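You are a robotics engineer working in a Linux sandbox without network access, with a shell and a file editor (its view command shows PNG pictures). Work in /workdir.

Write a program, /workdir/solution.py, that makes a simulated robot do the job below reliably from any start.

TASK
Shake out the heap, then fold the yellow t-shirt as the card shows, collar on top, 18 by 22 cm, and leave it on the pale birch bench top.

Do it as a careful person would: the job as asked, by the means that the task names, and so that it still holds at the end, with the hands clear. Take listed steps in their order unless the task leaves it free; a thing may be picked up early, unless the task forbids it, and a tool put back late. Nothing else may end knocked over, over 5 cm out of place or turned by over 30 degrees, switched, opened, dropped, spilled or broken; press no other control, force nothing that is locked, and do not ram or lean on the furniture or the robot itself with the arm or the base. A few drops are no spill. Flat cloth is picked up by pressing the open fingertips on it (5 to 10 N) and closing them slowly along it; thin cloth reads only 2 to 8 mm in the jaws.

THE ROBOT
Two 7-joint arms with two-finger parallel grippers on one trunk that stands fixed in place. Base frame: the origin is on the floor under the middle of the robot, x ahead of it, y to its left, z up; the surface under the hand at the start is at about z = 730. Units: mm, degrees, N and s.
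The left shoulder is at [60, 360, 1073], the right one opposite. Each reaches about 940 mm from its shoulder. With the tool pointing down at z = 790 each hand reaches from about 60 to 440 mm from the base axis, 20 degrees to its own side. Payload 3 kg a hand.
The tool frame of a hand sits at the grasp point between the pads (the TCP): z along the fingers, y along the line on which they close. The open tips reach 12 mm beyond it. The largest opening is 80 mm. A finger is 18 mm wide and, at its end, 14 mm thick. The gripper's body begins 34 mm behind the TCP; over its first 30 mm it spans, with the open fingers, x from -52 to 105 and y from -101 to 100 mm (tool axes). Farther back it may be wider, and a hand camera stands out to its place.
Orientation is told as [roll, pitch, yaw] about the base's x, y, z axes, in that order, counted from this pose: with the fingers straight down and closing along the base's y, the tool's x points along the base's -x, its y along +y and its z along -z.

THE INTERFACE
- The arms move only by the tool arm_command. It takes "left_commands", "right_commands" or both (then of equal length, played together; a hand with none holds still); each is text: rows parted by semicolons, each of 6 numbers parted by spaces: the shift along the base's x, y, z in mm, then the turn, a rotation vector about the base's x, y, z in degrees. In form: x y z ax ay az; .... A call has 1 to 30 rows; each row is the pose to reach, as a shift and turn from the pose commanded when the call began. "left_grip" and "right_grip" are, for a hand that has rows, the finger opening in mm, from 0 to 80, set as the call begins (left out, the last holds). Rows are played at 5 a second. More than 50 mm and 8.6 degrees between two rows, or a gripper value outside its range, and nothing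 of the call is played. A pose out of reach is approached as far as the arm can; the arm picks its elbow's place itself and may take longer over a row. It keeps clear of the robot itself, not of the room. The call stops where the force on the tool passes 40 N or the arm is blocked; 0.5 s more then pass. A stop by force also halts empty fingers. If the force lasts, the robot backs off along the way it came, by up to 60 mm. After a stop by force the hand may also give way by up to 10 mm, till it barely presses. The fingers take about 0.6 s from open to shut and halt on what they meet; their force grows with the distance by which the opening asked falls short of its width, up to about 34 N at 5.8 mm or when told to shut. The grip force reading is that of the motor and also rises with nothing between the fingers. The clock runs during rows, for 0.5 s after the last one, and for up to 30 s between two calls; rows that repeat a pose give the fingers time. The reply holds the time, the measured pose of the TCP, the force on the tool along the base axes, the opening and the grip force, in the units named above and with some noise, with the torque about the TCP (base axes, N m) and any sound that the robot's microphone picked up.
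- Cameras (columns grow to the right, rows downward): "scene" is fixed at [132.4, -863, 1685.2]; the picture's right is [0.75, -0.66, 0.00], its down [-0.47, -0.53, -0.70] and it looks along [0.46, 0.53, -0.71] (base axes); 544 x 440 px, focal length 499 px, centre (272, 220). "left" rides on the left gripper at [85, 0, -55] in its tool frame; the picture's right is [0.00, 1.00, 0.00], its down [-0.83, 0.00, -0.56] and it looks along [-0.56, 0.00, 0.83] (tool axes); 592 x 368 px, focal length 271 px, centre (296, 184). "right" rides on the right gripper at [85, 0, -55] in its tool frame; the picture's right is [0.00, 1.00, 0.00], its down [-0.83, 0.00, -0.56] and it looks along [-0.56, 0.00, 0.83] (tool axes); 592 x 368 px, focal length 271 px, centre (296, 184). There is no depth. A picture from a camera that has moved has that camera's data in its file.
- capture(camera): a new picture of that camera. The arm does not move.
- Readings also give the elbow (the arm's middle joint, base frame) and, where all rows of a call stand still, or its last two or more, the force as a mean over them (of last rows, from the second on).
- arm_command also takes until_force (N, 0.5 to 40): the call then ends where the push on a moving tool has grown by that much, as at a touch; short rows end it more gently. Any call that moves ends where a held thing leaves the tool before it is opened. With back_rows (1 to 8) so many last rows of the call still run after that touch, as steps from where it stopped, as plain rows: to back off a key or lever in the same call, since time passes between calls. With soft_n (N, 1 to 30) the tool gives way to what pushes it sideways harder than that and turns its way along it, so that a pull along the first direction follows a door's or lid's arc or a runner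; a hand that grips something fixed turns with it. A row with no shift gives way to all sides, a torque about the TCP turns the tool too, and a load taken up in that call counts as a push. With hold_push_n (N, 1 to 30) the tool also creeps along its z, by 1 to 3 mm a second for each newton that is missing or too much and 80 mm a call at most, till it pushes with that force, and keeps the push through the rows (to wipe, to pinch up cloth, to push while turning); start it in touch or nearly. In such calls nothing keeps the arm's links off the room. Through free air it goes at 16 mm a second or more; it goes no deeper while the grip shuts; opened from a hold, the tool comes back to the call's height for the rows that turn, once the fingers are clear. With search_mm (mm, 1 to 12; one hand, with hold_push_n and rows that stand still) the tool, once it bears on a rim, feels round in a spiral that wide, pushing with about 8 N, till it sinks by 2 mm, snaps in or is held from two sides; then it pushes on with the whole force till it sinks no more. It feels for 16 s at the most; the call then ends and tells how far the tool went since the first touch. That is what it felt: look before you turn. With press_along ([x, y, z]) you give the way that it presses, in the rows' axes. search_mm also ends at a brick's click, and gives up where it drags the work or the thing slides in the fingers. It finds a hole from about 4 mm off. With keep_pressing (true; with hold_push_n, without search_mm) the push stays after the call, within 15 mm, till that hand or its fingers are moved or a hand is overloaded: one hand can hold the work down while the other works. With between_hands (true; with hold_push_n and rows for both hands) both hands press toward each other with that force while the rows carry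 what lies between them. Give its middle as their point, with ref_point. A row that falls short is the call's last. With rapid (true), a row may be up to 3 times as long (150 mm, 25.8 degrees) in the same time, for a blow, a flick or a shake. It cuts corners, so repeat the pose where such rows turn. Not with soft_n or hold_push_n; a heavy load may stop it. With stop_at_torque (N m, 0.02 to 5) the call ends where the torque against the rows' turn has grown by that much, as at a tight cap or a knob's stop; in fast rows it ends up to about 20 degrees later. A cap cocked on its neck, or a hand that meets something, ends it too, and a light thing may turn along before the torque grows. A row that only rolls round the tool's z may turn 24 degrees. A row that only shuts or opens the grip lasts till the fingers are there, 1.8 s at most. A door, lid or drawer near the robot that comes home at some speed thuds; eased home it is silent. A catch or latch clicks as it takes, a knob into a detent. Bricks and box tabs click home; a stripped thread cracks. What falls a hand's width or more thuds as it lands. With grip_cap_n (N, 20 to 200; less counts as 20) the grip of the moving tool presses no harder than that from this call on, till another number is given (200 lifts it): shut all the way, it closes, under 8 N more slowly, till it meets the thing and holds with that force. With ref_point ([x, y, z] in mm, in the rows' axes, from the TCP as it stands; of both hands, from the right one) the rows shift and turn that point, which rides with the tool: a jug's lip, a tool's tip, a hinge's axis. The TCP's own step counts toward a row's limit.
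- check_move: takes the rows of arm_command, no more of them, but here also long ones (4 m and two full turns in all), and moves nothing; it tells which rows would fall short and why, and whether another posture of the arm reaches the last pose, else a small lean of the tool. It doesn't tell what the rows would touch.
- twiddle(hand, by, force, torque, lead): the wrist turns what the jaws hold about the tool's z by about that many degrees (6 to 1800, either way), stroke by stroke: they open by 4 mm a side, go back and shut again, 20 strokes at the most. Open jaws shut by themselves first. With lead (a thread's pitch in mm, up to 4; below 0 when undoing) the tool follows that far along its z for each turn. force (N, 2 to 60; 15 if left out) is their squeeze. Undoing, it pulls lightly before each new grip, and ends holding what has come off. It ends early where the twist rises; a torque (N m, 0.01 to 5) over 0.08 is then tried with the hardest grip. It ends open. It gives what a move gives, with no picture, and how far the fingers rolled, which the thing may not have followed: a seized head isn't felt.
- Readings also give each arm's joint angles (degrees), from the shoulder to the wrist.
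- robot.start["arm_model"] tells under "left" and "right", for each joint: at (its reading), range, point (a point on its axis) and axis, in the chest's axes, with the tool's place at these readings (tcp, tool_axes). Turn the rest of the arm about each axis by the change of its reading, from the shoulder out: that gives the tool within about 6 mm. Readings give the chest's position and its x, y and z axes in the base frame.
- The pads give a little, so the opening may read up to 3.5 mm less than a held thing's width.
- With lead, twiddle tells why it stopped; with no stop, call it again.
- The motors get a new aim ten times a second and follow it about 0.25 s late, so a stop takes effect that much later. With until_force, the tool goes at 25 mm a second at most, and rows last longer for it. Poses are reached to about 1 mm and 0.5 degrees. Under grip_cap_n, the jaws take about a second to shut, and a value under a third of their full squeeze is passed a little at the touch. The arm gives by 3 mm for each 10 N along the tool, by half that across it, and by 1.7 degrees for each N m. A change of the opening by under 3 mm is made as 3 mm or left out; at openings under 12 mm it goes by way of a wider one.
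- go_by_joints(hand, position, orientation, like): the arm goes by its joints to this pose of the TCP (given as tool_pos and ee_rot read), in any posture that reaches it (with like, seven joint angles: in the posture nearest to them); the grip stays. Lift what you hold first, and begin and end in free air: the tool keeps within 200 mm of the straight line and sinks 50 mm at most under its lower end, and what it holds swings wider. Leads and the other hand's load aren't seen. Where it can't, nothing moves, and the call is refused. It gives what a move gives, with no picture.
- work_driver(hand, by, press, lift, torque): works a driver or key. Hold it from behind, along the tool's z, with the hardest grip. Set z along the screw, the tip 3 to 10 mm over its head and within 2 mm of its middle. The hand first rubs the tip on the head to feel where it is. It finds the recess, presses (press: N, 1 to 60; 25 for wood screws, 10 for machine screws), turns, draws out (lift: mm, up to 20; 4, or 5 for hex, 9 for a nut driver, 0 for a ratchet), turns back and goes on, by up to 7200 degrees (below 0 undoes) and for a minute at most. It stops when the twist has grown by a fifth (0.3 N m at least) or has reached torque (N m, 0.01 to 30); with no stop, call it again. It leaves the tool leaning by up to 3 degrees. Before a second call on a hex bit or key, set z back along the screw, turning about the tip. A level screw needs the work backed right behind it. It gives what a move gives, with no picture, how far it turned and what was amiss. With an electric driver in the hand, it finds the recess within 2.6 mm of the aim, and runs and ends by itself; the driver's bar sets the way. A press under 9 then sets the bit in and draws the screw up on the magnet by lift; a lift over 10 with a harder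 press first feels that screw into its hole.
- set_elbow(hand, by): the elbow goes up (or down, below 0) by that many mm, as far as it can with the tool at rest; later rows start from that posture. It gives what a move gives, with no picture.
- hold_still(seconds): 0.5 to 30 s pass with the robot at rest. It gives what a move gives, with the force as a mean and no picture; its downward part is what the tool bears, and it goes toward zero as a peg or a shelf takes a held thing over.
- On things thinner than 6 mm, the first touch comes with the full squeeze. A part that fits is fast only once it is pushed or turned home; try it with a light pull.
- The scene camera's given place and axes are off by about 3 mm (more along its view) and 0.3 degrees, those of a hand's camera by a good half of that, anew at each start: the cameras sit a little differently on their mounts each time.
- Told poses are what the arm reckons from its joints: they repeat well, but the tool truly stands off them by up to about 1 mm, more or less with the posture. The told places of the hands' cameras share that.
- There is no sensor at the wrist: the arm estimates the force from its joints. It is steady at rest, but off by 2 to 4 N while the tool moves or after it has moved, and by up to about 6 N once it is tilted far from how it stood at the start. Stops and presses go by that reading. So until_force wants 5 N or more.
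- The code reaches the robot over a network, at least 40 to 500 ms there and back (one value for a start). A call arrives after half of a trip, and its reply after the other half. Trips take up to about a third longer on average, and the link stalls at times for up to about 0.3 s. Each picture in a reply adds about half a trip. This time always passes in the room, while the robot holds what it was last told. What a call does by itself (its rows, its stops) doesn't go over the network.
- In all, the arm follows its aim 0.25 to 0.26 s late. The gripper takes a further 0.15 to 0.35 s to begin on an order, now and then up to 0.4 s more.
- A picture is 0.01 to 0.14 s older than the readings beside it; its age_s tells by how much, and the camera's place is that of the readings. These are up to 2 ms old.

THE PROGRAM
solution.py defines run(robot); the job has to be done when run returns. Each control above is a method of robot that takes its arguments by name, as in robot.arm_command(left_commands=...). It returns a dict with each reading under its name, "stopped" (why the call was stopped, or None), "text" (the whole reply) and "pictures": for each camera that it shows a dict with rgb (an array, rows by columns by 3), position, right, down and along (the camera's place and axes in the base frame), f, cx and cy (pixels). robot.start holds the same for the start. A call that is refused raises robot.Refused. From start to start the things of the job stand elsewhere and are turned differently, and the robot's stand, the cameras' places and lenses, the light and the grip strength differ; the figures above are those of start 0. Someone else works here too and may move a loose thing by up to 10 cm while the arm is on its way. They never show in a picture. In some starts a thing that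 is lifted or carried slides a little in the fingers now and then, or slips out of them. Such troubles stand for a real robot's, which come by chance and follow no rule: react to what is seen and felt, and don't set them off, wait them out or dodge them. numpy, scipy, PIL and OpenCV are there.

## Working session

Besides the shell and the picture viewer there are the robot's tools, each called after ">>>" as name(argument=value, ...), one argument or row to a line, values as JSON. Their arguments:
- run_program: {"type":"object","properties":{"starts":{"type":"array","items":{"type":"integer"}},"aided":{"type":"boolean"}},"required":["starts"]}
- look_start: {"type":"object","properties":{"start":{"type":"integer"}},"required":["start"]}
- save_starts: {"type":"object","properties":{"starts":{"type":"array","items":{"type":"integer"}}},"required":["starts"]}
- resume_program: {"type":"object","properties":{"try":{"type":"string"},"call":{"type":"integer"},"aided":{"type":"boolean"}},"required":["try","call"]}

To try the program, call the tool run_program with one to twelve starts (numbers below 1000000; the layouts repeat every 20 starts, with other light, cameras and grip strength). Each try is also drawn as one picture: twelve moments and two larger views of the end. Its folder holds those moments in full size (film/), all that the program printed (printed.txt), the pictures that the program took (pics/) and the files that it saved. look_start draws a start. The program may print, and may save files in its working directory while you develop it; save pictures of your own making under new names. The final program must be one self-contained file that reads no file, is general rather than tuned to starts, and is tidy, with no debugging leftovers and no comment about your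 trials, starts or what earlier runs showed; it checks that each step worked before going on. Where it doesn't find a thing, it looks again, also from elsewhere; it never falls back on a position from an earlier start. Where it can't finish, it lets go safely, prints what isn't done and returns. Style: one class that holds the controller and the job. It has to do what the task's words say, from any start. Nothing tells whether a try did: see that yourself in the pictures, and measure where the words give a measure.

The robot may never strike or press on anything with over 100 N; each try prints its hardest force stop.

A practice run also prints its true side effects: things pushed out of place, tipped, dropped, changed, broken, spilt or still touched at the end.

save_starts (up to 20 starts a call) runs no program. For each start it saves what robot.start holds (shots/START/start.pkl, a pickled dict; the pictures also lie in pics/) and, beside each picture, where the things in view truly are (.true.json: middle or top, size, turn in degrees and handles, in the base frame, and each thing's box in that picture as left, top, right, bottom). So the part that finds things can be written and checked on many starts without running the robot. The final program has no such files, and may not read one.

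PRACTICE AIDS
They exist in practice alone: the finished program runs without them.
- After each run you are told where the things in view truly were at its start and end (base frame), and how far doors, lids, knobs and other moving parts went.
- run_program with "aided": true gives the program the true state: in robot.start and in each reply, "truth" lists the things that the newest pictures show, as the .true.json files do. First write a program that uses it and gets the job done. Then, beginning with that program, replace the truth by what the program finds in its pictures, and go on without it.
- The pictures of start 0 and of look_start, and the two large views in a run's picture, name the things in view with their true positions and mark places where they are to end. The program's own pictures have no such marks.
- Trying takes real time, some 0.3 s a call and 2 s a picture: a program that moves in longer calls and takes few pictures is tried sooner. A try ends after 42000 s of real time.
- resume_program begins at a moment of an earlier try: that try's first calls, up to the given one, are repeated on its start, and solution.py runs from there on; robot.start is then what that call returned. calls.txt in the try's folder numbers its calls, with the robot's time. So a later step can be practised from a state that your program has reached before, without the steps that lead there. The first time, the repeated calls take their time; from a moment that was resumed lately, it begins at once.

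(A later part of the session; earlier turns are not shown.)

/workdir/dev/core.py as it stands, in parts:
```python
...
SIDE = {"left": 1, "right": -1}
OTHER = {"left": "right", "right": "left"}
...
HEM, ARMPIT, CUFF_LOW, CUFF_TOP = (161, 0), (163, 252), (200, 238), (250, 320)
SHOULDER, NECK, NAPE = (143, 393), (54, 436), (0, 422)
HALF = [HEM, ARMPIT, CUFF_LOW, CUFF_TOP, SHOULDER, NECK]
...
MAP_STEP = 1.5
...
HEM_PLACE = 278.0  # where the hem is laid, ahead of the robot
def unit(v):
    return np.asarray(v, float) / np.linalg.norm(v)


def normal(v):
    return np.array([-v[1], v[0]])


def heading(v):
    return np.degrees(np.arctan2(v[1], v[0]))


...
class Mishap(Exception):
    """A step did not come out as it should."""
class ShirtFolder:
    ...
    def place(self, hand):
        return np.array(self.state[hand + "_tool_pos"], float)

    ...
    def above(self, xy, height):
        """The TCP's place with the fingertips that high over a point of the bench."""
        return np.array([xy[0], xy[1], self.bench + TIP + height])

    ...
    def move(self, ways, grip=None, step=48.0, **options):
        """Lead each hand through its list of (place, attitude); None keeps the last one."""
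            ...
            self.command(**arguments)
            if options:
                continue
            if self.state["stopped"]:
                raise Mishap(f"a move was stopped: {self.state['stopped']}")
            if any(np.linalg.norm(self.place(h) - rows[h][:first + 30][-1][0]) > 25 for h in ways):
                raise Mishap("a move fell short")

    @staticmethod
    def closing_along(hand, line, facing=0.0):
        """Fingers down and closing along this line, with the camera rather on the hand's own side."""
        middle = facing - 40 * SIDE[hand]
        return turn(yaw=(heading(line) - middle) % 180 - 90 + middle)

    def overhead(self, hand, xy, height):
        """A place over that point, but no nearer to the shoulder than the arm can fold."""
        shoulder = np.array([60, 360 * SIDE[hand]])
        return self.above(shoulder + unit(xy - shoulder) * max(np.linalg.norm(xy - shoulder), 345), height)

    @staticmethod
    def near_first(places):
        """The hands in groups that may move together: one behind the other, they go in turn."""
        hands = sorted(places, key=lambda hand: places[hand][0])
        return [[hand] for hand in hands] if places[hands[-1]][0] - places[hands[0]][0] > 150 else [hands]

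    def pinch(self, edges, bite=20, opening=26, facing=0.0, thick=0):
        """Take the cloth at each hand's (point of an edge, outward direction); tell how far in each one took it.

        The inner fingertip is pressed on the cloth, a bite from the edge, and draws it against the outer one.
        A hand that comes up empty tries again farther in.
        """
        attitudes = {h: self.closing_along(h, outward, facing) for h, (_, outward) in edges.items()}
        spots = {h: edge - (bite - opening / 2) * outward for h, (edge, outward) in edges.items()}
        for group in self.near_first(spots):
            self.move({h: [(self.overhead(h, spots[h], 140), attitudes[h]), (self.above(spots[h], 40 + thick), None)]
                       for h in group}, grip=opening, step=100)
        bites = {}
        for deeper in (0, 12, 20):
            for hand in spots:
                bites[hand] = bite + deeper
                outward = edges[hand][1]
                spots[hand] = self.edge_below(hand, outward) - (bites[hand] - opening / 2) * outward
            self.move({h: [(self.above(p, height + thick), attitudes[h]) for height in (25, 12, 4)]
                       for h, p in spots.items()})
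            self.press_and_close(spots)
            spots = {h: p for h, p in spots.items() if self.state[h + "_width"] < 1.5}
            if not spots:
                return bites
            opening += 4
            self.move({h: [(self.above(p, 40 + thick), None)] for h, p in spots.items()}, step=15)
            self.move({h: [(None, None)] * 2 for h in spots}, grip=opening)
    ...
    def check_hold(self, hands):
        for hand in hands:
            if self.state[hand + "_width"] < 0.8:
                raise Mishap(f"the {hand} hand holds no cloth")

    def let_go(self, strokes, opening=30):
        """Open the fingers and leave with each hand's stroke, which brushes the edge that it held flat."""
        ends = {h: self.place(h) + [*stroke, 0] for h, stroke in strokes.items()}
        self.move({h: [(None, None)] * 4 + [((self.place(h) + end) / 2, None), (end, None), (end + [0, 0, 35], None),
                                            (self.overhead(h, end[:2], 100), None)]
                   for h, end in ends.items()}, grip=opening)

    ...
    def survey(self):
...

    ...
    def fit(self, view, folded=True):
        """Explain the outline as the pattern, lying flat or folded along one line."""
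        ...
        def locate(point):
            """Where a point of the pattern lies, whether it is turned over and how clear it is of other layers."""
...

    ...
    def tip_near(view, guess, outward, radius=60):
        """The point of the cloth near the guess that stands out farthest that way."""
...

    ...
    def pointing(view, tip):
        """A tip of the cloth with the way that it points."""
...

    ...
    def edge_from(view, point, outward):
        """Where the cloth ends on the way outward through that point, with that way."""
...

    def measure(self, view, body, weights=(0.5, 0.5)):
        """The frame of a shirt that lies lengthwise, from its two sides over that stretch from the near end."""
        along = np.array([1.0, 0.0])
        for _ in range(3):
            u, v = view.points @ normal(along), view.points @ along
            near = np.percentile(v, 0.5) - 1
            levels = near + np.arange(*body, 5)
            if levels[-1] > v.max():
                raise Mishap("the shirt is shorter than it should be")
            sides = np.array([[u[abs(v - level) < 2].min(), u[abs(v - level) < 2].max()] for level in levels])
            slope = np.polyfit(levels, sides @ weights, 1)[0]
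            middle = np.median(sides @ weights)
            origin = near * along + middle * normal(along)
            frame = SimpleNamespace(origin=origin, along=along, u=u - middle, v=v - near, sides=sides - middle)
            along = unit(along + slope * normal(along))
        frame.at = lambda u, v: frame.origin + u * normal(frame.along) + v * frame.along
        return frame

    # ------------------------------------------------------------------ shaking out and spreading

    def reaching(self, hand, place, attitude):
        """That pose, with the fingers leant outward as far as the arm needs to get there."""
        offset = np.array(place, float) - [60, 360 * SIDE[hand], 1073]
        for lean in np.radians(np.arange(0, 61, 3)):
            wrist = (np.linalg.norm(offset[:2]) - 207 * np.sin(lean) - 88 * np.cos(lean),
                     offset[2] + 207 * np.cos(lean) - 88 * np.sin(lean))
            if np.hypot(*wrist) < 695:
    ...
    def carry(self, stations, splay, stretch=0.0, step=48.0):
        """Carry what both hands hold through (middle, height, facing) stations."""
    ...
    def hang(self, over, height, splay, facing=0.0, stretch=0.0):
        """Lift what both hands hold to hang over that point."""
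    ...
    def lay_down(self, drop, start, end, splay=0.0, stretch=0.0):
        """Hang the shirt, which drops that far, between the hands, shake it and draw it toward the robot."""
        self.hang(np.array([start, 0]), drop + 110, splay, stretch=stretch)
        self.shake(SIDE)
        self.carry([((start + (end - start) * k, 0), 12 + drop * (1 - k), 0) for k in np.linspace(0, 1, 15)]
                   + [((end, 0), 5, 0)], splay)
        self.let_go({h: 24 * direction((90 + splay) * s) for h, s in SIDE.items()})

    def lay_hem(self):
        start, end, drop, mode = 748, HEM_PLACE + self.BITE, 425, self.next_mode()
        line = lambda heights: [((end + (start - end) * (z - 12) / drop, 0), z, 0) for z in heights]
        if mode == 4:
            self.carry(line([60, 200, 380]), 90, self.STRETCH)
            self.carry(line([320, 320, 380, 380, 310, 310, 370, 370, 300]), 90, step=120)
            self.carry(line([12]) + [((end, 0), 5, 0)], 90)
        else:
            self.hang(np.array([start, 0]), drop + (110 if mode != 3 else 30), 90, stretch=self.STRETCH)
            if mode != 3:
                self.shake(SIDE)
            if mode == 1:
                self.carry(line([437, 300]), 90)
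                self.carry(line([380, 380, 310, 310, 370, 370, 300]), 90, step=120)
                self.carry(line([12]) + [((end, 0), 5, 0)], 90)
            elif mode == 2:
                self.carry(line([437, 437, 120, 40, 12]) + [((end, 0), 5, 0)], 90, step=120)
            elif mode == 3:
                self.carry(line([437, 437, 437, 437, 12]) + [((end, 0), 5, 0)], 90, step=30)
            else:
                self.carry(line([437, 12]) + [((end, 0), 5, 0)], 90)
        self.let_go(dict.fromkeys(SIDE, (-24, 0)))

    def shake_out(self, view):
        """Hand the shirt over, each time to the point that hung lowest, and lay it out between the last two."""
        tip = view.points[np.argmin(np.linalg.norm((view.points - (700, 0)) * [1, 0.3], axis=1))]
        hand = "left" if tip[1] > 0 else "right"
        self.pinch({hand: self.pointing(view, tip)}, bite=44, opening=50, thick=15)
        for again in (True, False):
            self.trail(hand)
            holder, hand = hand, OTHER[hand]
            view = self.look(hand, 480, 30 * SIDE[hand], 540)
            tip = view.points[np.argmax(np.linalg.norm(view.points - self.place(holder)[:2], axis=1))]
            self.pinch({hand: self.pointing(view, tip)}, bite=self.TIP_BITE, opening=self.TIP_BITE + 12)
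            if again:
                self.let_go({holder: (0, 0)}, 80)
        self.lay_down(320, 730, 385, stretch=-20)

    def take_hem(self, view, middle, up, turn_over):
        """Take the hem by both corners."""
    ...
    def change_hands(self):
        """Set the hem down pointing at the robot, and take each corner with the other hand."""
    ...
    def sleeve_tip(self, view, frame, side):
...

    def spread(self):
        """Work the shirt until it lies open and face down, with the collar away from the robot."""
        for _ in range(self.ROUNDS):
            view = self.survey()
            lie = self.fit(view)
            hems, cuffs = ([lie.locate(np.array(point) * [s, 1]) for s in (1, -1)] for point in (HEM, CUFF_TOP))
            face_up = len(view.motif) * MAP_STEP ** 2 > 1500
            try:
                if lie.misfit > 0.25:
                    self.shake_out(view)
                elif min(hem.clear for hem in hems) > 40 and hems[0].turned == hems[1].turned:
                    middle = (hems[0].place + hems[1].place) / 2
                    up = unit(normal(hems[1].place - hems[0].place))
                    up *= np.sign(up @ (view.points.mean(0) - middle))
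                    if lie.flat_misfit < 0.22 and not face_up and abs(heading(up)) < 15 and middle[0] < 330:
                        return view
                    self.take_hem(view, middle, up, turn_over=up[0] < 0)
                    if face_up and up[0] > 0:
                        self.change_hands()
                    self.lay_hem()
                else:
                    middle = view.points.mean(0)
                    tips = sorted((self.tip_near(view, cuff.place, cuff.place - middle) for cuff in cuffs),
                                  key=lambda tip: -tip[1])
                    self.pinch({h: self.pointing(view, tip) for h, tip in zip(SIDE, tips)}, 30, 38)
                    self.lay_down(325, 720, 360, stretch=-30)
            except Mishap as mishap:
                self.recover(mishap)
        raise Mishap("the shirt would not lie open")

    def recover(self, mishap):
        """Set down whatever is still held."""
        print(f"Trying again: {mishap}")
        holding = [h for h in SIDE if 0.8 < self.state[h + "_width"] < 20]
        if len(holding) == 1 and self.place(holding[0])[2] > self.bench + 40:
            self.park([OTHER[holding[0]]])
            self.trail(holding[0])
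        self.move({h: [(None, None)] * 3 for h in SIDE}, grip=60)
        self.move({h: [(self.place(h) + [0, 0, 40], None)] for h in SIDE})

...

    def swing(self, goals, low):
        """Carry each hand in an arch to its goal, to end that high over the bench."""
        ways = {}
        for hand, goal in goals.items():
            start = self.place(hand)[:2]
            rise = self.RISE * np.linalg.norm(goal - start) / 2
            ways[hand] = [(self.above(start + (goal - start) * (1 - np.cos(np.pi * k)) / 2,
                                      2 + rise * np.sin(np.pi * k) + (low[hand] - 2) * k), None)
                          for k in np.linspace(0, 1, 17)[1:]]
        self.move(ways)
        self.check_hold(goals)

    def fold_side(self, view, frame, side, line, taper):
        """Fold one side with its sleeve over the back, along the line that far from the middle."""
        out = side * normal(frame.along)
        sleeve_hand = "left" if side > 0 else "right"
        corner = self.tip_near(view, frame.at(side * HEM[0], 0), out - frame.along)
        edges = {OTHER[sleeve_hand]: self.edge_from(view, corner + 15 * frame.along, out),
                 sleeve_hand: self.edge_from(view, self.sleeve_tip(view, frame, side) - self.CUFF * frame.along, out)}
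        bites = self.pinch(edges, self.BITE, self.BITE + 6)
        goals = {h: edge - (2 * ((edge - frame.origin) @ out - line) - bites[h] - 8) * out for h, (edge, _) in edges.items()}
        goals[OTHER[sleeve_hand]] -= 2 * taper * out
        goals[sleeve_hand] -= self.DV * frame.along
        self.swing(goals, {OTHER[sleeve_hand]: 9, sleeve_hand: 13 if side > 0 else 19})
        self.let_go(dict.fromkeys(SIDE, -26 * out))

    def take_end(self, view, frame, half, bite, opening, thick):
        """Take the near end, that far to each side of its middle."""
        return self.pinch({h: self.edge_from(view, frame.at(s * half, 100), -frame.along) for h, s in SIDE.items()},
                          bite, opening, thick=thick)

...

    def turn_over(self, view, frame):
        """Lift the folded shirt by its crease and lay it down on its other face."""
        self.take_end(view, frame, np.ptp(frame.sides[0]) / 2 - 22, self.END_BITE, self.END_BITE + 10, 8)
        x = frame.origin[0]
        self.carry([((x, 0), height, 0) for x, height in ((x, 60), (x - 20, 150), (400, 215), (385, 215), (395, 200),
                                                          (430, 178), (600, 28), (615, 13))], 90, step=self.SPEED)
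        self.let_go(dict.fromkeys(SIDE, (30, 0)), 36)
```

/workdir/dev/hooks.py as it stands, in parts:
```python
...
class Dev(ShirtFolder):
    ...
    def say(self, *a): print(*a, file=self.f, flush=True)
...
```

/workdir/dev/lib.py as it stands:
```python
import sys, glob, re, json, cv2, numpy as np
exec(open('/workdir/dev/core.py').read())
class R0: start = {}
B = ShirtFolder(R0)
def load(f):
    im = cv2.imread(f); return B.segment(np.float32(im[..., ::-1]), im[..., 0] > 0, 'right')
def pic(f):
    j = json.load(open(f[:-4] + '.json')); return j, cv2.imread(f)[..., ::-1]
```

View /workdir/tmp/a.png

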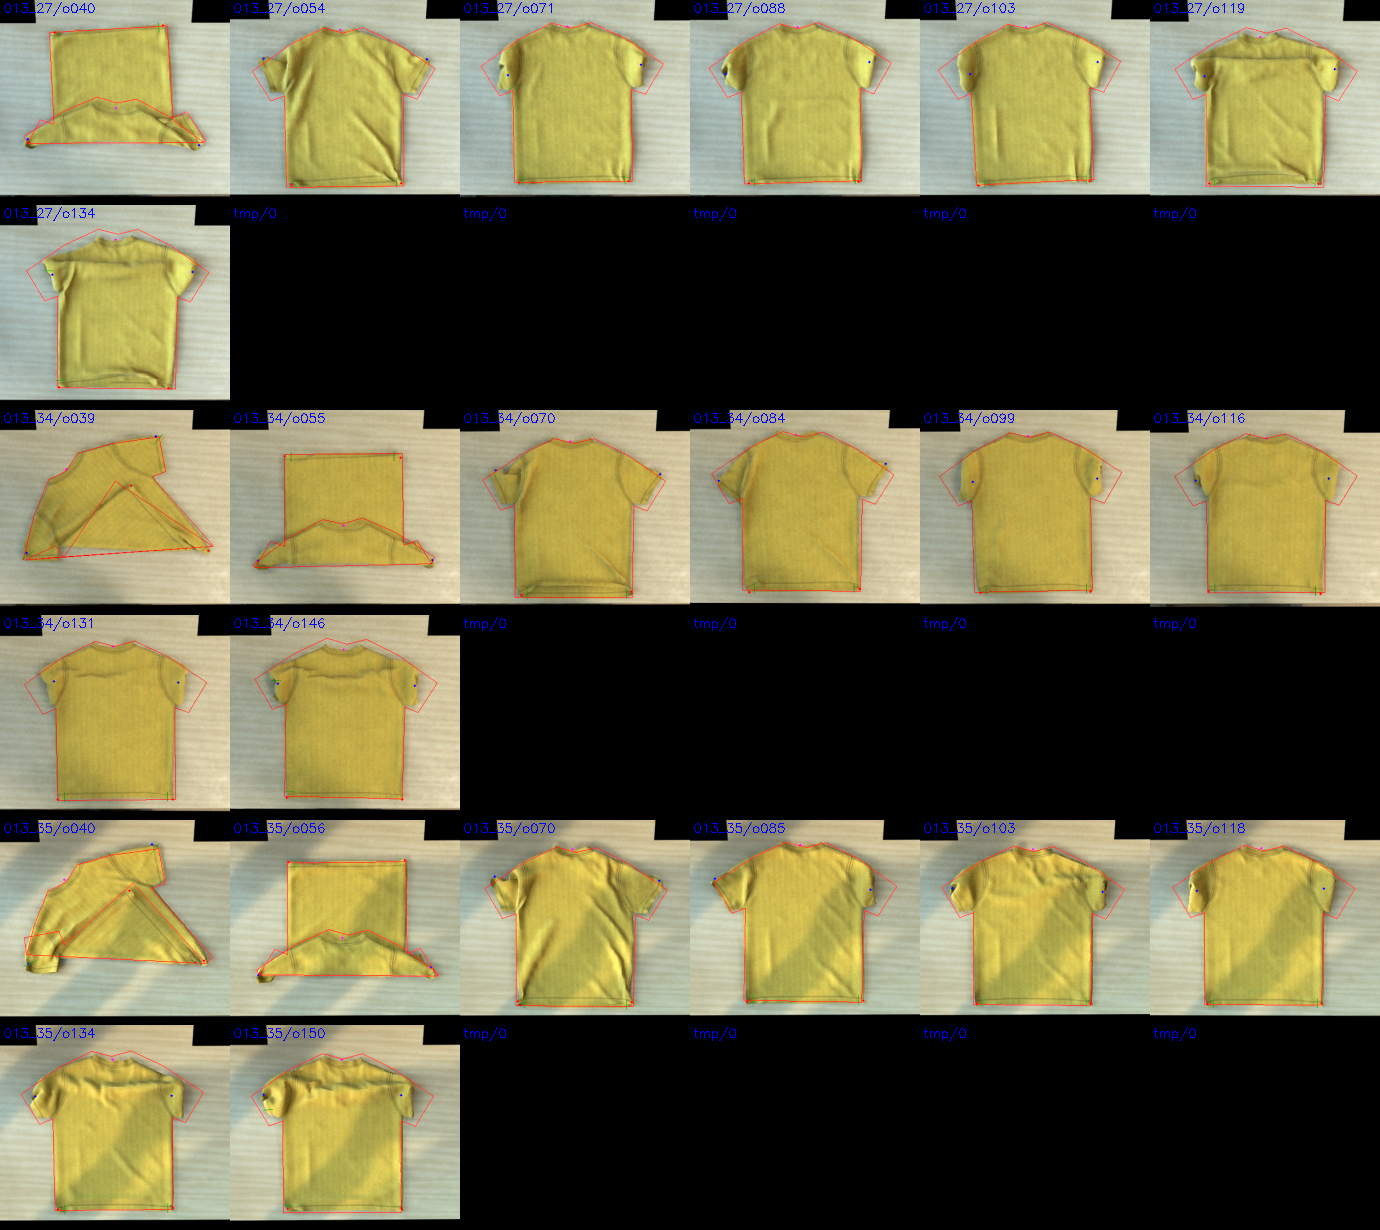

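```bash
cd /workdir; grep -nE '^\[(4[5-9]|5[0-5]|6[5-9]) |MISHAP|NOTE|FIT' runs/013_start33/log.txt | sed -E 's/ j3=[^|]*//g' | cut -c1-230 | head -40; grep -E 'MISHAP|FIT' runs/013_start26/log.txt; bash dev/fitpics.sh 013 7 26 33 25 24 >/dev/null
```

```text
6:  FIT 5 1.627 4.232 motif 0
48:[46 t=87.7] joints right None
49:  FIT 46 0.11 0.821 motif 1190
50:[47 944s t=90.3] pinch<pinch  | l [618,-22,783] [0,0,-76] F0.6 w37.7 e[312,229,1233]| r [563,-196,783] [0,0,43] F1.3 w38.5 e[273,-305,1315]
53:[50 950s t=91.9] pinch<pinch  | l [617,-22,748] [0,0,-77] F0.4 w37.7 e[322,224,1212]| r [563,-195,747] [0,0,43] F1.4 w38.5 e[294,-298,1292]
54:[51 966s t=93.4] press_and_close<pinch  | l [618,-22,744] [0,0,-77] F6.3 w37.7 e[323,224,1210]| r [564,-196,744] [0,0,43] F6.0 w38.5 e[296,-298,1290]
55:[52 985s t=94.8] press_and_close<pinch  | l [617,-23,745] [0,0,-77] F6.5 w2.6 e[323,224,1210]| r [563,-195,744] [0,0,43] F8.0 w3.0 e[295,-296,1290]
56:[53 1024s t=97.0] carry<hang STOP | l [633,-3,773] [-2,-1,-26] F1.5 w2.2 e[343,280,1215]| r [578,-193,773] [3,0,-4] F3.1 w3.0 e[278,-281,1303]
57:     NOTE ['stops so far: 1, the hardest at 54 N', 'stopped in row 5 (right hand): the force on the tool passed its limit at 54 N (the readings are from after the stop) (hand on the other arm); the commanded pose is now the mea
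58:  MISHAP 53 a move was stopped: stopped in row 5 (right hand): the force on the tool passed its limit at 54 N (the readings are from after the stop) (hand on the other arm); the commanded pose is now the measured one
59:[54 1041s t=99.0] recover<recover  | l [633,-3,772] [-2,-1,-26] F0.7 w59.9 e[343,280,1215]| r [578,-194,772] [3,0,-4] F2.0 w60.3 e[279,-281,1302]
60:     NOTE ['stops so far: 1, the hardest at 54 N']
61:[55 1042s t=99.8] recover<recover  | l [632,-3,812] [-2,-1,-26] F0.2 w59.9 e[331,286,1239]| r [577,-194,812] [3,0,-4] F-0.9 w60.3 e[255,-288,1325]
62:     NOTE ['stops so far: 1, the hardest at 54 N']
66:     NOTE ['stops so far: 1, the hardest at 54 N']
69:  FIT 60 0.111 0.859 motif 1252
71:     NOTE ['stops so far: 1, the hardest at 54 N']
75:     NOTE ['stops so far: 1, the hardest at 54 N']
76:[65 1082s t=116.9] press_and_close<pinch  | l [646,-8,745] [0,0,-76] F7.1 w38.1 e[331,228,1198]| r [596,-201,744] [0,0,43] F7.3 w38.1 e[307,-302,1278]
77:     NOTE ['stops so far: 1, the hardest at 54 N']
78:[66 1106s t=118.4] press_and_close<pinch  | l [645,-9,745] [0,0,-76] F7.3 w3.0 e[330,227,1199]| r [596,-200,744] [0,0,43] F6.2 w3.3 e[308,-302,1278]
79:     NOTE ['stops so far: 1, the hardest at 54 N']
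80:[67 1158s t=121.5] carry<hang  | l [725,96,1176] [-5,-3,0] F0.0 w3.0 e[286,318,1305]| r [724,-98,1175] [4,-2,-2] F-0.2 w3.3 e[269,-274,1309]
81:     NOTE ['stops so far: 1, the hardest at 54 N']
82:[68 1192s t=124.2] shake<lay_down  | l [724,97,1176] [-4,-3,0] F0.1 w3.0 e[285,317,1305]| r [723,-98,1175] [4,-2,-2] F0.8 w3.3 e[269,-275,1309]
83:     NOTE ['stops so far: 1, the hardest at 54 N']
84:[69 1237s t=128.2] carry<lay_down STOP | l [500,98,881] [-3,0,1] F-0.2 w3.0 e[260,428,1322]| r [501,-101,880] [3,0,-1] F0.3 w3.3 e[185,-288,1366]
85:     NOTE ['stops so far: 2, the hardest at 54 N', 'stopped in row 13 (right hand): the force on the tool passed its limit at 42 N (the readings are from after the stop) (hand on the other arm); the commanded pose is now the me
86:  MISHAP 69 a move was stopped: stopped in row 13 (right hand): the force on the tool passed its limit at 42 N (the readings are from after the stop) (hand on the other arm); the commanded pose is now the measured one
88:     NOTE ['stops so far: 2, the hardest at 54 N']
90:     NOTE ['stops so far: 2, the hardest at 54 N']
94:     NOTE ['stops so far: 2, the hardest at 54 N']
97:  FIT 76 0.248 0.618 motif 0
99:     NOTE ['stops so far: 2, the hardest at 54 N']
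101:     NOTE ['stops so far: 2, the hardest at 54 N']
105:     NOTE ['stops so far: 2, the hardest at 54 N']
107:     NOTE ['stops so far: 2, the hardest at 54 N']
109:     NOTE ['stops so far: 2, the hardest at 54 N']
112:     NOTE ['right hand out of reach, approached as far as the arm can: row 1 (row 1: the arm would meet the other arm; short by 4.0 mm and 0.0 degrees)', 'stops so far: 2, the hardest at 54 N']
113:  MISHAP 84 a move fell short
  FIT 5 1.678 4.307 motif 0
  FIT 40 0.554 1.773 motif 0
  FIT 76 0.198 1.048 motif 0
  FIT 92 0.273 0.686 motif 0
  FIT 128 0.203 0.937 motif 0
  FIT 144 0.259 0.688 motif 0
  FIT 180 0.138 0.597 motif 1819
```

View /workdir/tmp/a.png

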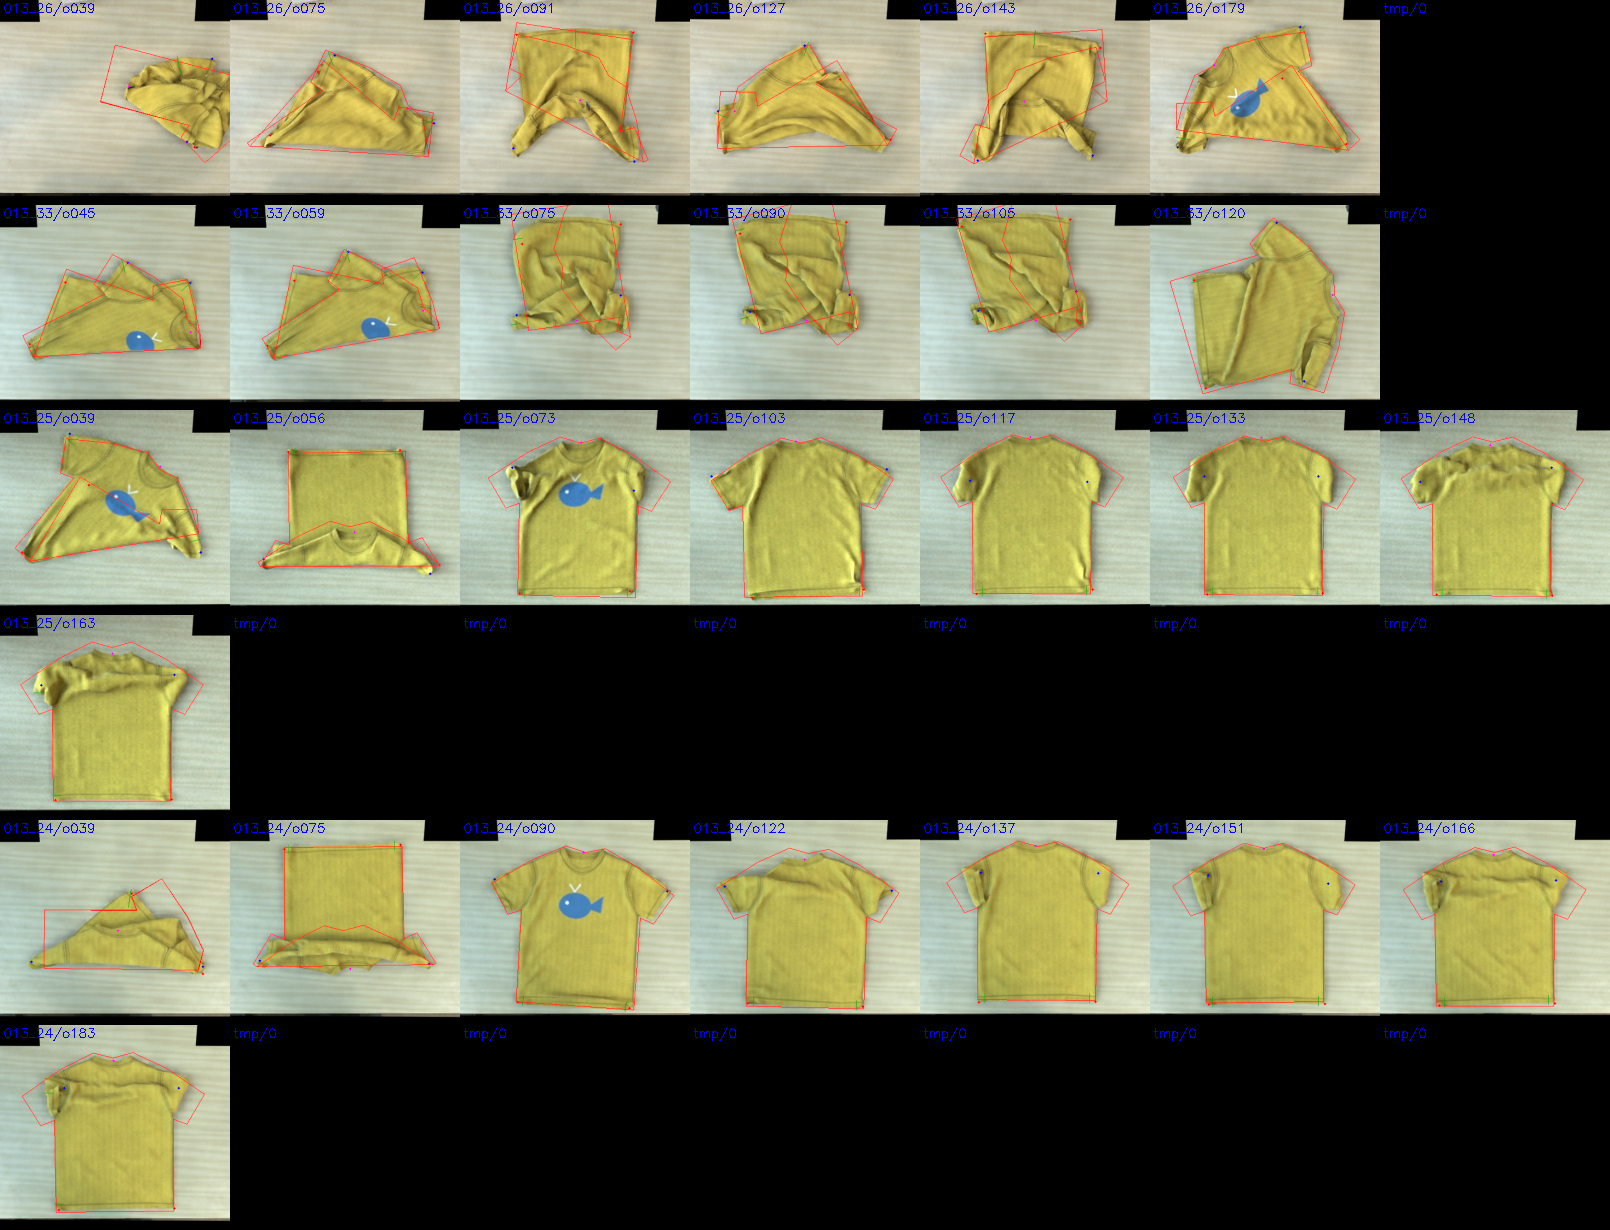

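```bash
cd /workdir; ls runs/013_start25 runs/013_start25/film | head -70 | tr '\n' ' '; ls runs/013_start25/pics | wc -l; python3 - <<'P'
import cv2,numpy as np
F=['25/raw103','25/raw117','27/raw054','27/raw071','34/raw084','34/raw099']
I=[cv2.resize(cv2.imread(f'/workdir/runs/013_start{f}.png')[45:215,170:550],None,fx=2,fy=2,interpolation=cv2.INTER_CUBIC) for f in F]
cv2.imwrite('/workdir/tmp/a.png',np.vstack([np.hstack(I[i:i+2]) for i in (0,2,4)]))
P
```

```text
runs/013_start25: calls.txt film film.png log.txt o004.png o015.png o026.png o039.png o056.png o073.png o087.png o103.png o117.png o133.png o148.png o163.png o183.png o197.png o212.png o225.png o235.png pics printed.txt raw004.png raw015.png raw026.png raw039.png raw056.png raw073.png raw087.png raw103.png raw117.png raw133.png raw148.png raw163.png raw183.png raw197.png raw212.png raw225.png raw235.png solution.py  runs/013_start25/film: 00_0s.png 01_25s.png 02_50s.png 03_68s.png 04_94s.png 05_121s.png 06_158s.png 07_201s.png 08_260s.png 09_309s.png 10_382s.png 11_469s.png 100
```

View /workdir/tmp/a.png

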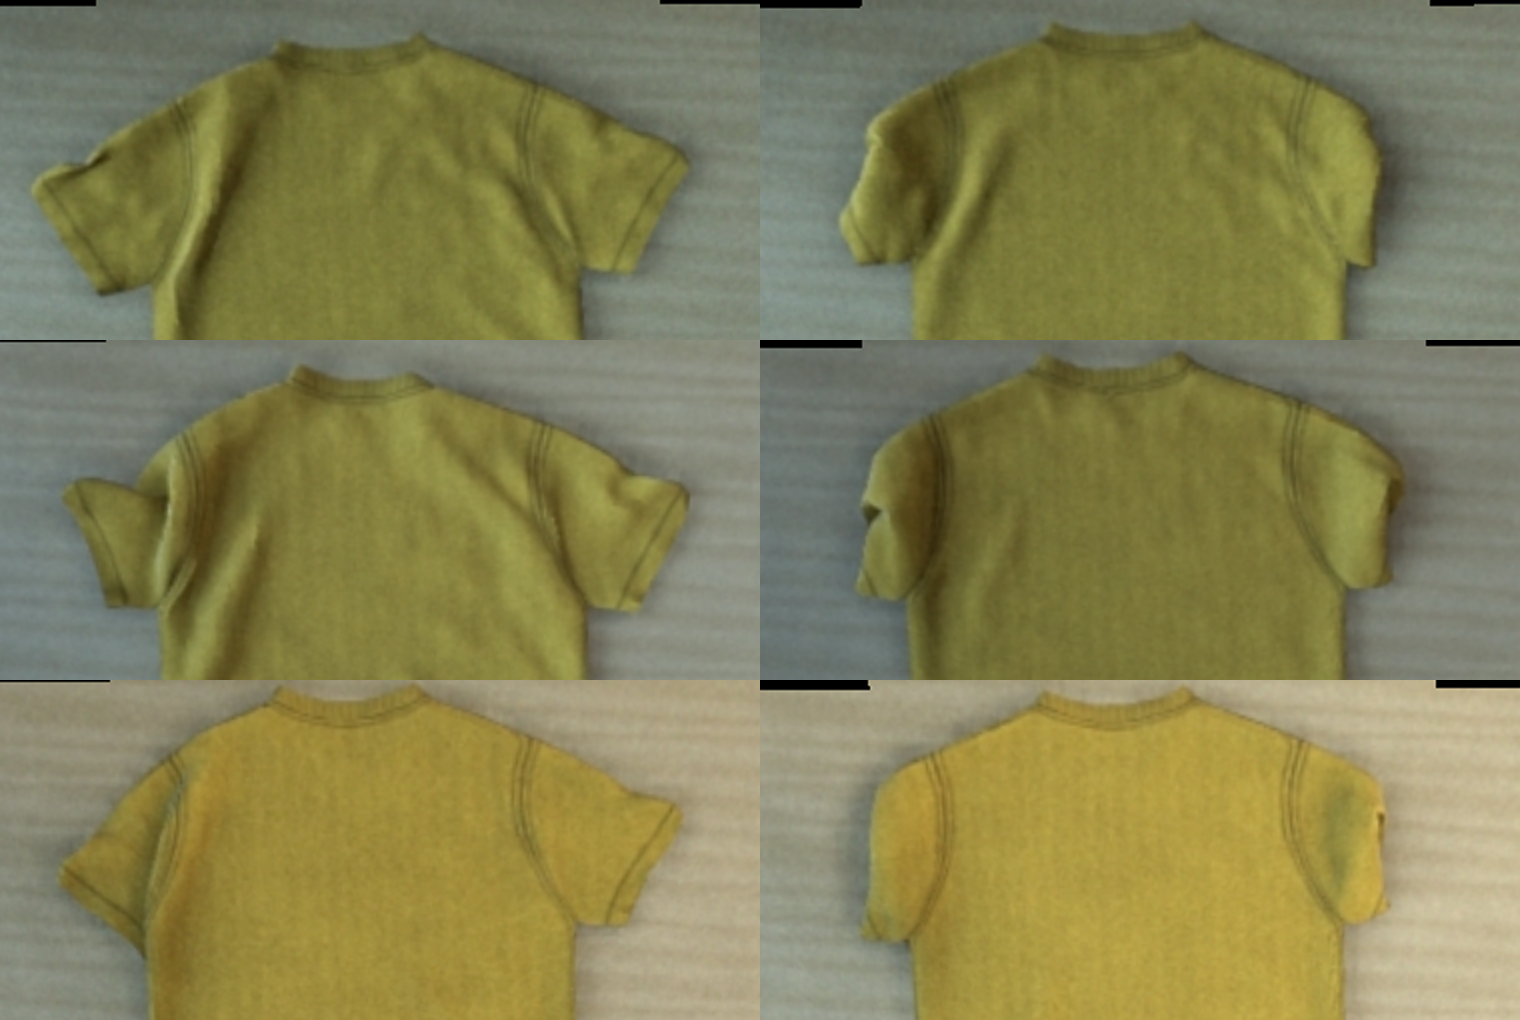

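```bash
cd /workdir; cat > dev/crease.py <<'P'
"""crease.py RUNDIR...: side edges relative to the line hem middle -> true neck, in the FLAT/HALF/STRIP maps"""
exec(open('/workdir/dev/lib.py').read())
for d in sys.argv[1:]:
    L = open(d + '/log.txt').read().split('\n'); last = None; out = []
    for l in L:
        if 'LOOK' in l: last = l
        t = l.split()[:1]
        if t and t[0] in ('FLAT', 'HALF', 'STRIP'):
            n = int(last.split()[1]); neck = np.array(json.loads(re.search(r'\]\] (\[.*?\])', last).group(1)))[:2]
            v = load(f'{d}/raw{n:03d}.png')
            if t[0] == 'FLAT':
                fr = B.measure(v, (40, 215)); o = fr.origin; a = unit(neck - o)
                out.append(f"neck u {(neck - o) @ normal(fr.along):.0f} sl {fr.u.max():.0f} {-fr.u.min():.0f}"); continue
            u, w = (v.points - o) @ normal(a), (v.points - o) @ a
            if t[0] == 'STRIP':
                out.append('L ' + ' '.join(f'{u[abs(w - k) < 3].max():.0f}' for k in (20, 120, 220, 320, 400)) + ' R ' + ' '.join(f'{-u[abs(w - k) < 3].min():.0f}' for k in (20, 120, 220, 320, 400)) + f' neck {(neck - o) @ normal(a):.0f}')
                print(d[5:], ' | '.join(out)); out = []
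P
python3 dev/crease.py runs/012_start* runs/013_start*
```

```text
012_start14 neck u 16 sl 229 235 | L 80 80 78 77 71 R 83 93 98 107 104 neck -1
012_start15 neck u 6 sl 252 218 | L 83 89 93 100 100 R 92 91 89 83 72 neck 29
012_start16 neck u 3 sl 247 243 | L 90 96 96 98 97 R 90 90 87 88 88 neck 11
012_start17 neck u -7 sl 249 222 | L 94 97 110 121 121 R 93 85 75 64 45 neck 34
012_start20 neck u 12 sl 243 238 | L 82 84 84 85 78 R 92 98 99 101 104 neck 6
012_start21 neck u 8 sl 247 239 | L 83 90 93 95 93 R 97 95 87 85 82 neck 17
012_start22 neck u 13 sl 248 240 | L 96 98 101 102 95 R 90 92 88 84 81 neck 27
013_start24 neck u -1 sl 186 207 | L 94 95 98 105 88 R 65 71 69 68 58 neck 1
013_start25 neck u -3 sl 209 209 | L 102 93 87 87 86 R 59 69 76 81 78 neck 0
013_start27 neck u 14 sl 208 212 | L 99 98 98 97 91 R 51 61 64 65 61 neck 9
013_start28 neck u 4 sl 206 204 | L 98 95 90 88 80 R 63 69 71 67 64 neck -8
013_start29 neck u -3 sl 186 239 | L 93 100 98 100 101 R 57 62 69 71 68 neck -1
013_start30 neck u -2 sl 232 210 | L 95 99 99 101 100 R 72 74 71 67 47 neck 4
013_start31 neck u -4 sl 196 206 | L 105 108 107 102 99 R 48 55 55 53 47 neck 6
013_start32 neck u -2 sl 188 205 | L 96 92 95 94 92 R 67 70 68 65 55 neck 14
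013_start34 neck u 4 sl 204 200 | L 90 87 79 74 67 R 76 89 93 101 101 neck -10
013_start35 neck u 0 sl 221 198 | L 105 108 107 111 116 R 51 57 57 55 49 neck 15
```

```bash
cd /workdir; cp dev/core.py dev/core_013.py; python3 - <<'P'
import re
s=open('dev/core.py').read()
def rep(a,b,new):
    global s
    i=s.index(a); j=s.index(b,i) if b else len(s)
    s=s[:i]+new+s[j:]
rep('    def measure(self','    # ------------------------------------------------------------------ shaking','''    @staticmethod
    def frame(view, origin, along):
        """The cloth in axes of the shirt: u to the left of the origin, v along."""
        offsets = view.points - origin
        return SimpleNamespace(origin=origin, along=along, u=offsets @ normal(along), v=offsets @ along,
                               at=lambda u, v: origin + u * normal(along) + v * along)

    def measure(self, view, body, weights=(0.5, 0.5)):
        """The frame of a shirt that lies lengthwise, from its (right, left) sides over a stretch from the near end."""
        along = np.array([1.0, 0.0])
        for _ in range(3):
            u, v = view.points @ normal(along), view.points @ along
            near = np.percentile(v, 0.5) - 1
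            levels = near + np.arange(*body, 5)
            if levels[-1] > v.max():
                raise Mishap("the shirt is shorter than it should be")
            sides = np.array([[u[abs(v - level) < 2].min(), u[abs(v - level) < 2].max()] for level in levels])
            middle = np.median(sides @ weights)
            frame = self.frame(view, near * along + middle * normal(along), along)
            frame.sides = sides - middle
            along = unit(along + np.polyfit(levels, sides @ weights, 1)[0] * normal(along))
        return frame

    @staticmethod
    def find_neck(frame):
        """How far to the left the neck lies, from the outline of the far end."""
        us, span = np.arange(-240, 241), np.arange(-72, 73)
        outline = np.array([frame.v[abs(frame.u - u) < 1.2].max(initial=0) for u in us])
        collar = np.interp(abs(span), *np.transpose([NAPE, NECK, SHOULDER]))
        gaps = np.lib.stride_tricks.sliding_window_view(np.maximum(outline, outline.max() - 45), len(span)) - collar
        level = gaps.mean(1, keepdims=True)
        gaps = gaps - level - np.outer(np.clip(gaps @ span / (span @ span), -0.12, 0.12), span)
        return us[span[-1] + np.argmin(abs(gaps).mean(1) - 0.1 * level[:, 0])]

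''')
rep('    def lay_hem(self','    def shake_out','''    def lay_hem(self):
        """Hang the shirt by its hem, brush it over the bench so that the sleeves trail, and lay it out."""
        far, near, mode = 748, HEM_PLACE + self.BITE, self.next_mode()
        self.hang(np.array([far, 0]), 455, 90, stretch=self.STRETCH)
        self.peek()
        if mode:
            low = (0, 330, 370)[mode]
            self.carry([((x, 0), height, 0) for x, height in ((far, 430), (680, low + 25), (600, low), (440, low),
                                                              (390, 450), (430, 455), (far - 30, 450), (far, 445))], 90)
            self.peek()
        self.carry([((x, 0), height, 0) for x, height in ((far, 437), (near, 12), (near, 5))], 90)
        self.let_go(dict.fromkeys(SIDE, (-24, 0)))

''')
rep('    def swing(self','    def take_end','''    def swing(self, goals, low):
        """Carry each hand in an arch to its goal, to end that high over the bench."""
        ways = {}
        for hand, goal in goals.items():
            start = self.place(hand)[:2]
            rise = self.RISE * np.linalg.norm(goal - start) / 2
            ways[hand] = [(self.above(start + (goal - start) * (1 - np.cos(np.pi * k)) / 2,
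                                      2 + rise * np.sin(np.pi * k) ** self.POWER + (low[hand] - 2) * k), None)
                          for k in np.linspace(0, 1, 17)[1:]]
        self.move(ways)
        self.check_hold(goals)

    def fold_side(self, view, frame, side, line, taper):
        """Fold one side with its sleeve over the back, along the line that far from the middle."""
        out = side * normal(frame.along)
        cuff_hand = "left" if side > 0 else "right"
        hem_hand = OTHER[cuff_hand]
        corner = self.tip_near(view, frame.at(side * HEM[0], 0), out - frame.along)
        hem = self.edge_from(view, corner + 15 * frame.along, out)
        cuff = self.edge_from(view, self.sleeve_tip(view, frame, side) - 5 * frame.along, out)
        bites = self.pinch({hem_hand: hem, cuff_hand: cuff}, self.BITE, self.BITE + 6)
        flap = (hem[0] - frame.origin) @ out - line + taper
        self.swing({hem_hand: hem[0] - (2 * flap - bites[hem_hand] - 8) * out,
                    cuff_hand: frame.at(side * (2 * line - CUFF_TOP[0] + bites[cuff_hand] + 12), CUFF_TOP[1] - 8)},
                   {hem_hand: 9, cuff_hand: 13 if side > 0 else 19})
        self.let_go(dict.fromkeys(SIDE, -26 * out))

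''')
rep('    def turn_over(self',None,'''    def turn_over(self, view, frame):
        """Lift the folded shirt by its crease and lay it down on its other face."""
        self.take_end(view, frame, np.ptp(frame.sides[0]) / 2 - 22, self.END_BITE, self.END_BITE + 10, 8)
        x = frame.origin[0]
        way = [((x, 60), (x - 20, 150), (400, 215), (385, 215), (395, 200), (430, 178), (600, 28), (615, 13)),
               ((x, 8), (285, 8), (290, 30), (320, 75), (390, 120), (490, 140), (590, 150), (640, 145), (680, 85), (697, 30), (700, 13)),
               ((x, 8), (285, 8), (290, 30), (320, 62), (390, 88), (490, 95), (560, 110), (640, 140), (680, 85), (697, 30), (700, 13)),
               ((x, 8), (285, 8), (290, 35), (325, 100), (400, 155), (490, 175), (570, 170), (635, 145), (680, 85), (697, 30), (700, 13))][self.TURN]
        self.carry([((x, 0), height, 0) for x, height in way], 90, step=self.SPEED)
        self.let_go(dict.fromkeys(SIDE, (30 if self.TURN == 0 else 14, 0)), 36 if self.TURN == 0 else 24)
''')
rep('    def spread(self','    def recover','''    def open_frame(self, view):
        """The frame of the open shirt, from the middle of its hem to its neck."""
        body = self.measure(view, (40, 215))
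        return self.frame(view, body.origin, unit(body.at(self.find_neck(body), NAPE[1]) - body.origin))

    def shake_by_cuffs(self, view, cuffs):
        middle = view.points.mean(0)
        tips = sorted((self.tip_near(view, cuff.place, cuff.place - middle) for cuff in cuffs), key=lambda tip: -tip[1])
        self.pinch({h: self.pointing(view, tip) for h, tip in zip(SIDE, tips)}, 30, 38)
        self.lay_down(325, 720, 360, stretch=-30)

    def spread(self):
        """Work the shirt until it lies open and face down, with the collar away from the robot."""
        for _ in range(self.ROUNDS):
            view = self.survey()
            lie = self.fit(view)
            hems, cuffs = ([lie.locate(np.array(point) * [s, 1]) for s in (1, -1)] for point in (HEM, CUFF_TOP))
            face_up = len(view.motif) * MAP_STEP ** 2 > 1500
            try:
                if lie.misfit < 0.25 and min(hem.clear for hem in hems) > 40 and hems[0].turned == hems[1].turned:
                    middle = (hems[0].place + hems[1].place) / 2
                    up = unit(normal(hems[1].place - hems[0].place))
                    up *= np.sign(up @ (view.points.mean(0) - middle))
                    if lie.flat_misfit < 0.22 and not face_up and abs(heading(up)) < 15 and middle[0] < 330:
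                        frame = self.open_frame(view)
                        self.say('  SLEEVES', self.mode, round(frame.u.max()), round(-frame.u.min()), round(frame.v.max()), round(lie.flat_misfit, 3))
                        self.LAYS -= 1
                        if self.LAYS <= 0:
                            if min(frame.u.max(), -frame.u.min()) > 222:
                                return view
                            self.shake_by_cuffs(view, cuffs)
                            continue
                    self.take_hem(view, middle, up, turn_over=up[0] < 0)
                    if face_up and up[0] > 0:
                        self.change_hands()
                    self.lay_hem()
                elif lie.misfit < 0.19 and abs(cuffs[0].place[1] - cuffs[1].place[1]) > 280:
                    self.shake_by_cuffs(view, cuffs)
                else:
                    self.shake_out(view)
            except Mishap as mishap:
                self.recover(mishap)
        raise Mishap("the shirt would not lie open")

''')
s=s.replace('''        self.hang(np.array([start, 0]), drop + 110, splay, stretch=stretch)
''','''        if np.linalg.norm(self.place("left") - self.place("right")) + stretch < 300:
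            raise Mishap("the hands are too close together to shake the shirt")
        self.hang(np.array([start, 0]), drop + 110, splay, stretch=stretch)
''')
open('dev/core.py','w').write(s)
P
cat > dev/necktest.py <<'P'
exec(open('/workdir/dev/lib.py').read())
E={}
for d in sys.argv[1:]:
    L = open(d + '/log.txt').read().split('\n'); last = None
    for l in L:
        if 'LOOK' in l: last = l
        t = l.split()[:1]
        if t and t[0] in ('SLEEVES','FLAT', 'HALF', 'STRIP'):
            n = int(last.split()[1]); neck = np.array(json.loads(re.search(r'\]\] (\[.*?\])', last).group(1)))[:2]
            v = load(f'{d}/raw{n:03d}.png')
            fr = B.measure(v, (40, 215)) if t[0] in ('FLAT','SLEEVES') else B.measure(v, (20, 390), (0, 1) if t[0]=='HALF' else (.5,.5))
            E.setdefault(t[0],[]).append(round(B.find_neck(fr) - (neck - fr.origin) @ normal(fr.along)))
for k in E: print(k,*E[k])
P
python3 dev/necktest.py runs/012_start* runs/013_start*; grep -h -B1 -A0 'carry<hang' runs/01[23]_start*/log.txt | grep press_and | sed -E 's/.*l \[([-0-9]+),([-0-9]+),[0-9]+\].*r \[([-0-9]+),([-0-9]+),.*/\1 \2 \3 \4/' | awk '{d=sqrt(($1-$3)^2+($2-$4)^2); if(d>320||d<250) printf "%d/%d ", d, $2-$4}'
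```

```text
FLAT -2 5 1 -2 5 -6 -2 -1 1 0 -2 -3 2 0 3 7 3 1 -2
HALF -2 -3 -1 -1 3 -8 -3 -4 0 -3 -3 1 0 3 6 2 1 -3
STRIP 0 -1 -2 0 -5 -4 -2 8 -2 0 14 4 17 16 3 -1 7
SLEEVES 0 -2 0 0 0 -5 -2 -2 -2 -2 -6 0 -1 0 -2 -3 3 4 2 2 2 -4 -5 0 2 0 0 1 1 3 5 3 3 3 8 5 8 7 -2 2 4 4 3 -2 -1 -2 8 2 1 -2 -2 -5 -3 -1 -2
790/790 1578/1578 661/661 445/349 730/730 1580/1580 2444/2444 3211/3211 433/317 764/764 651/651 452/346 715/715 472/358 728/728 471/354 652/652 656/656 470/357 180/172 625/625 472/352 688/688 465/343 
```

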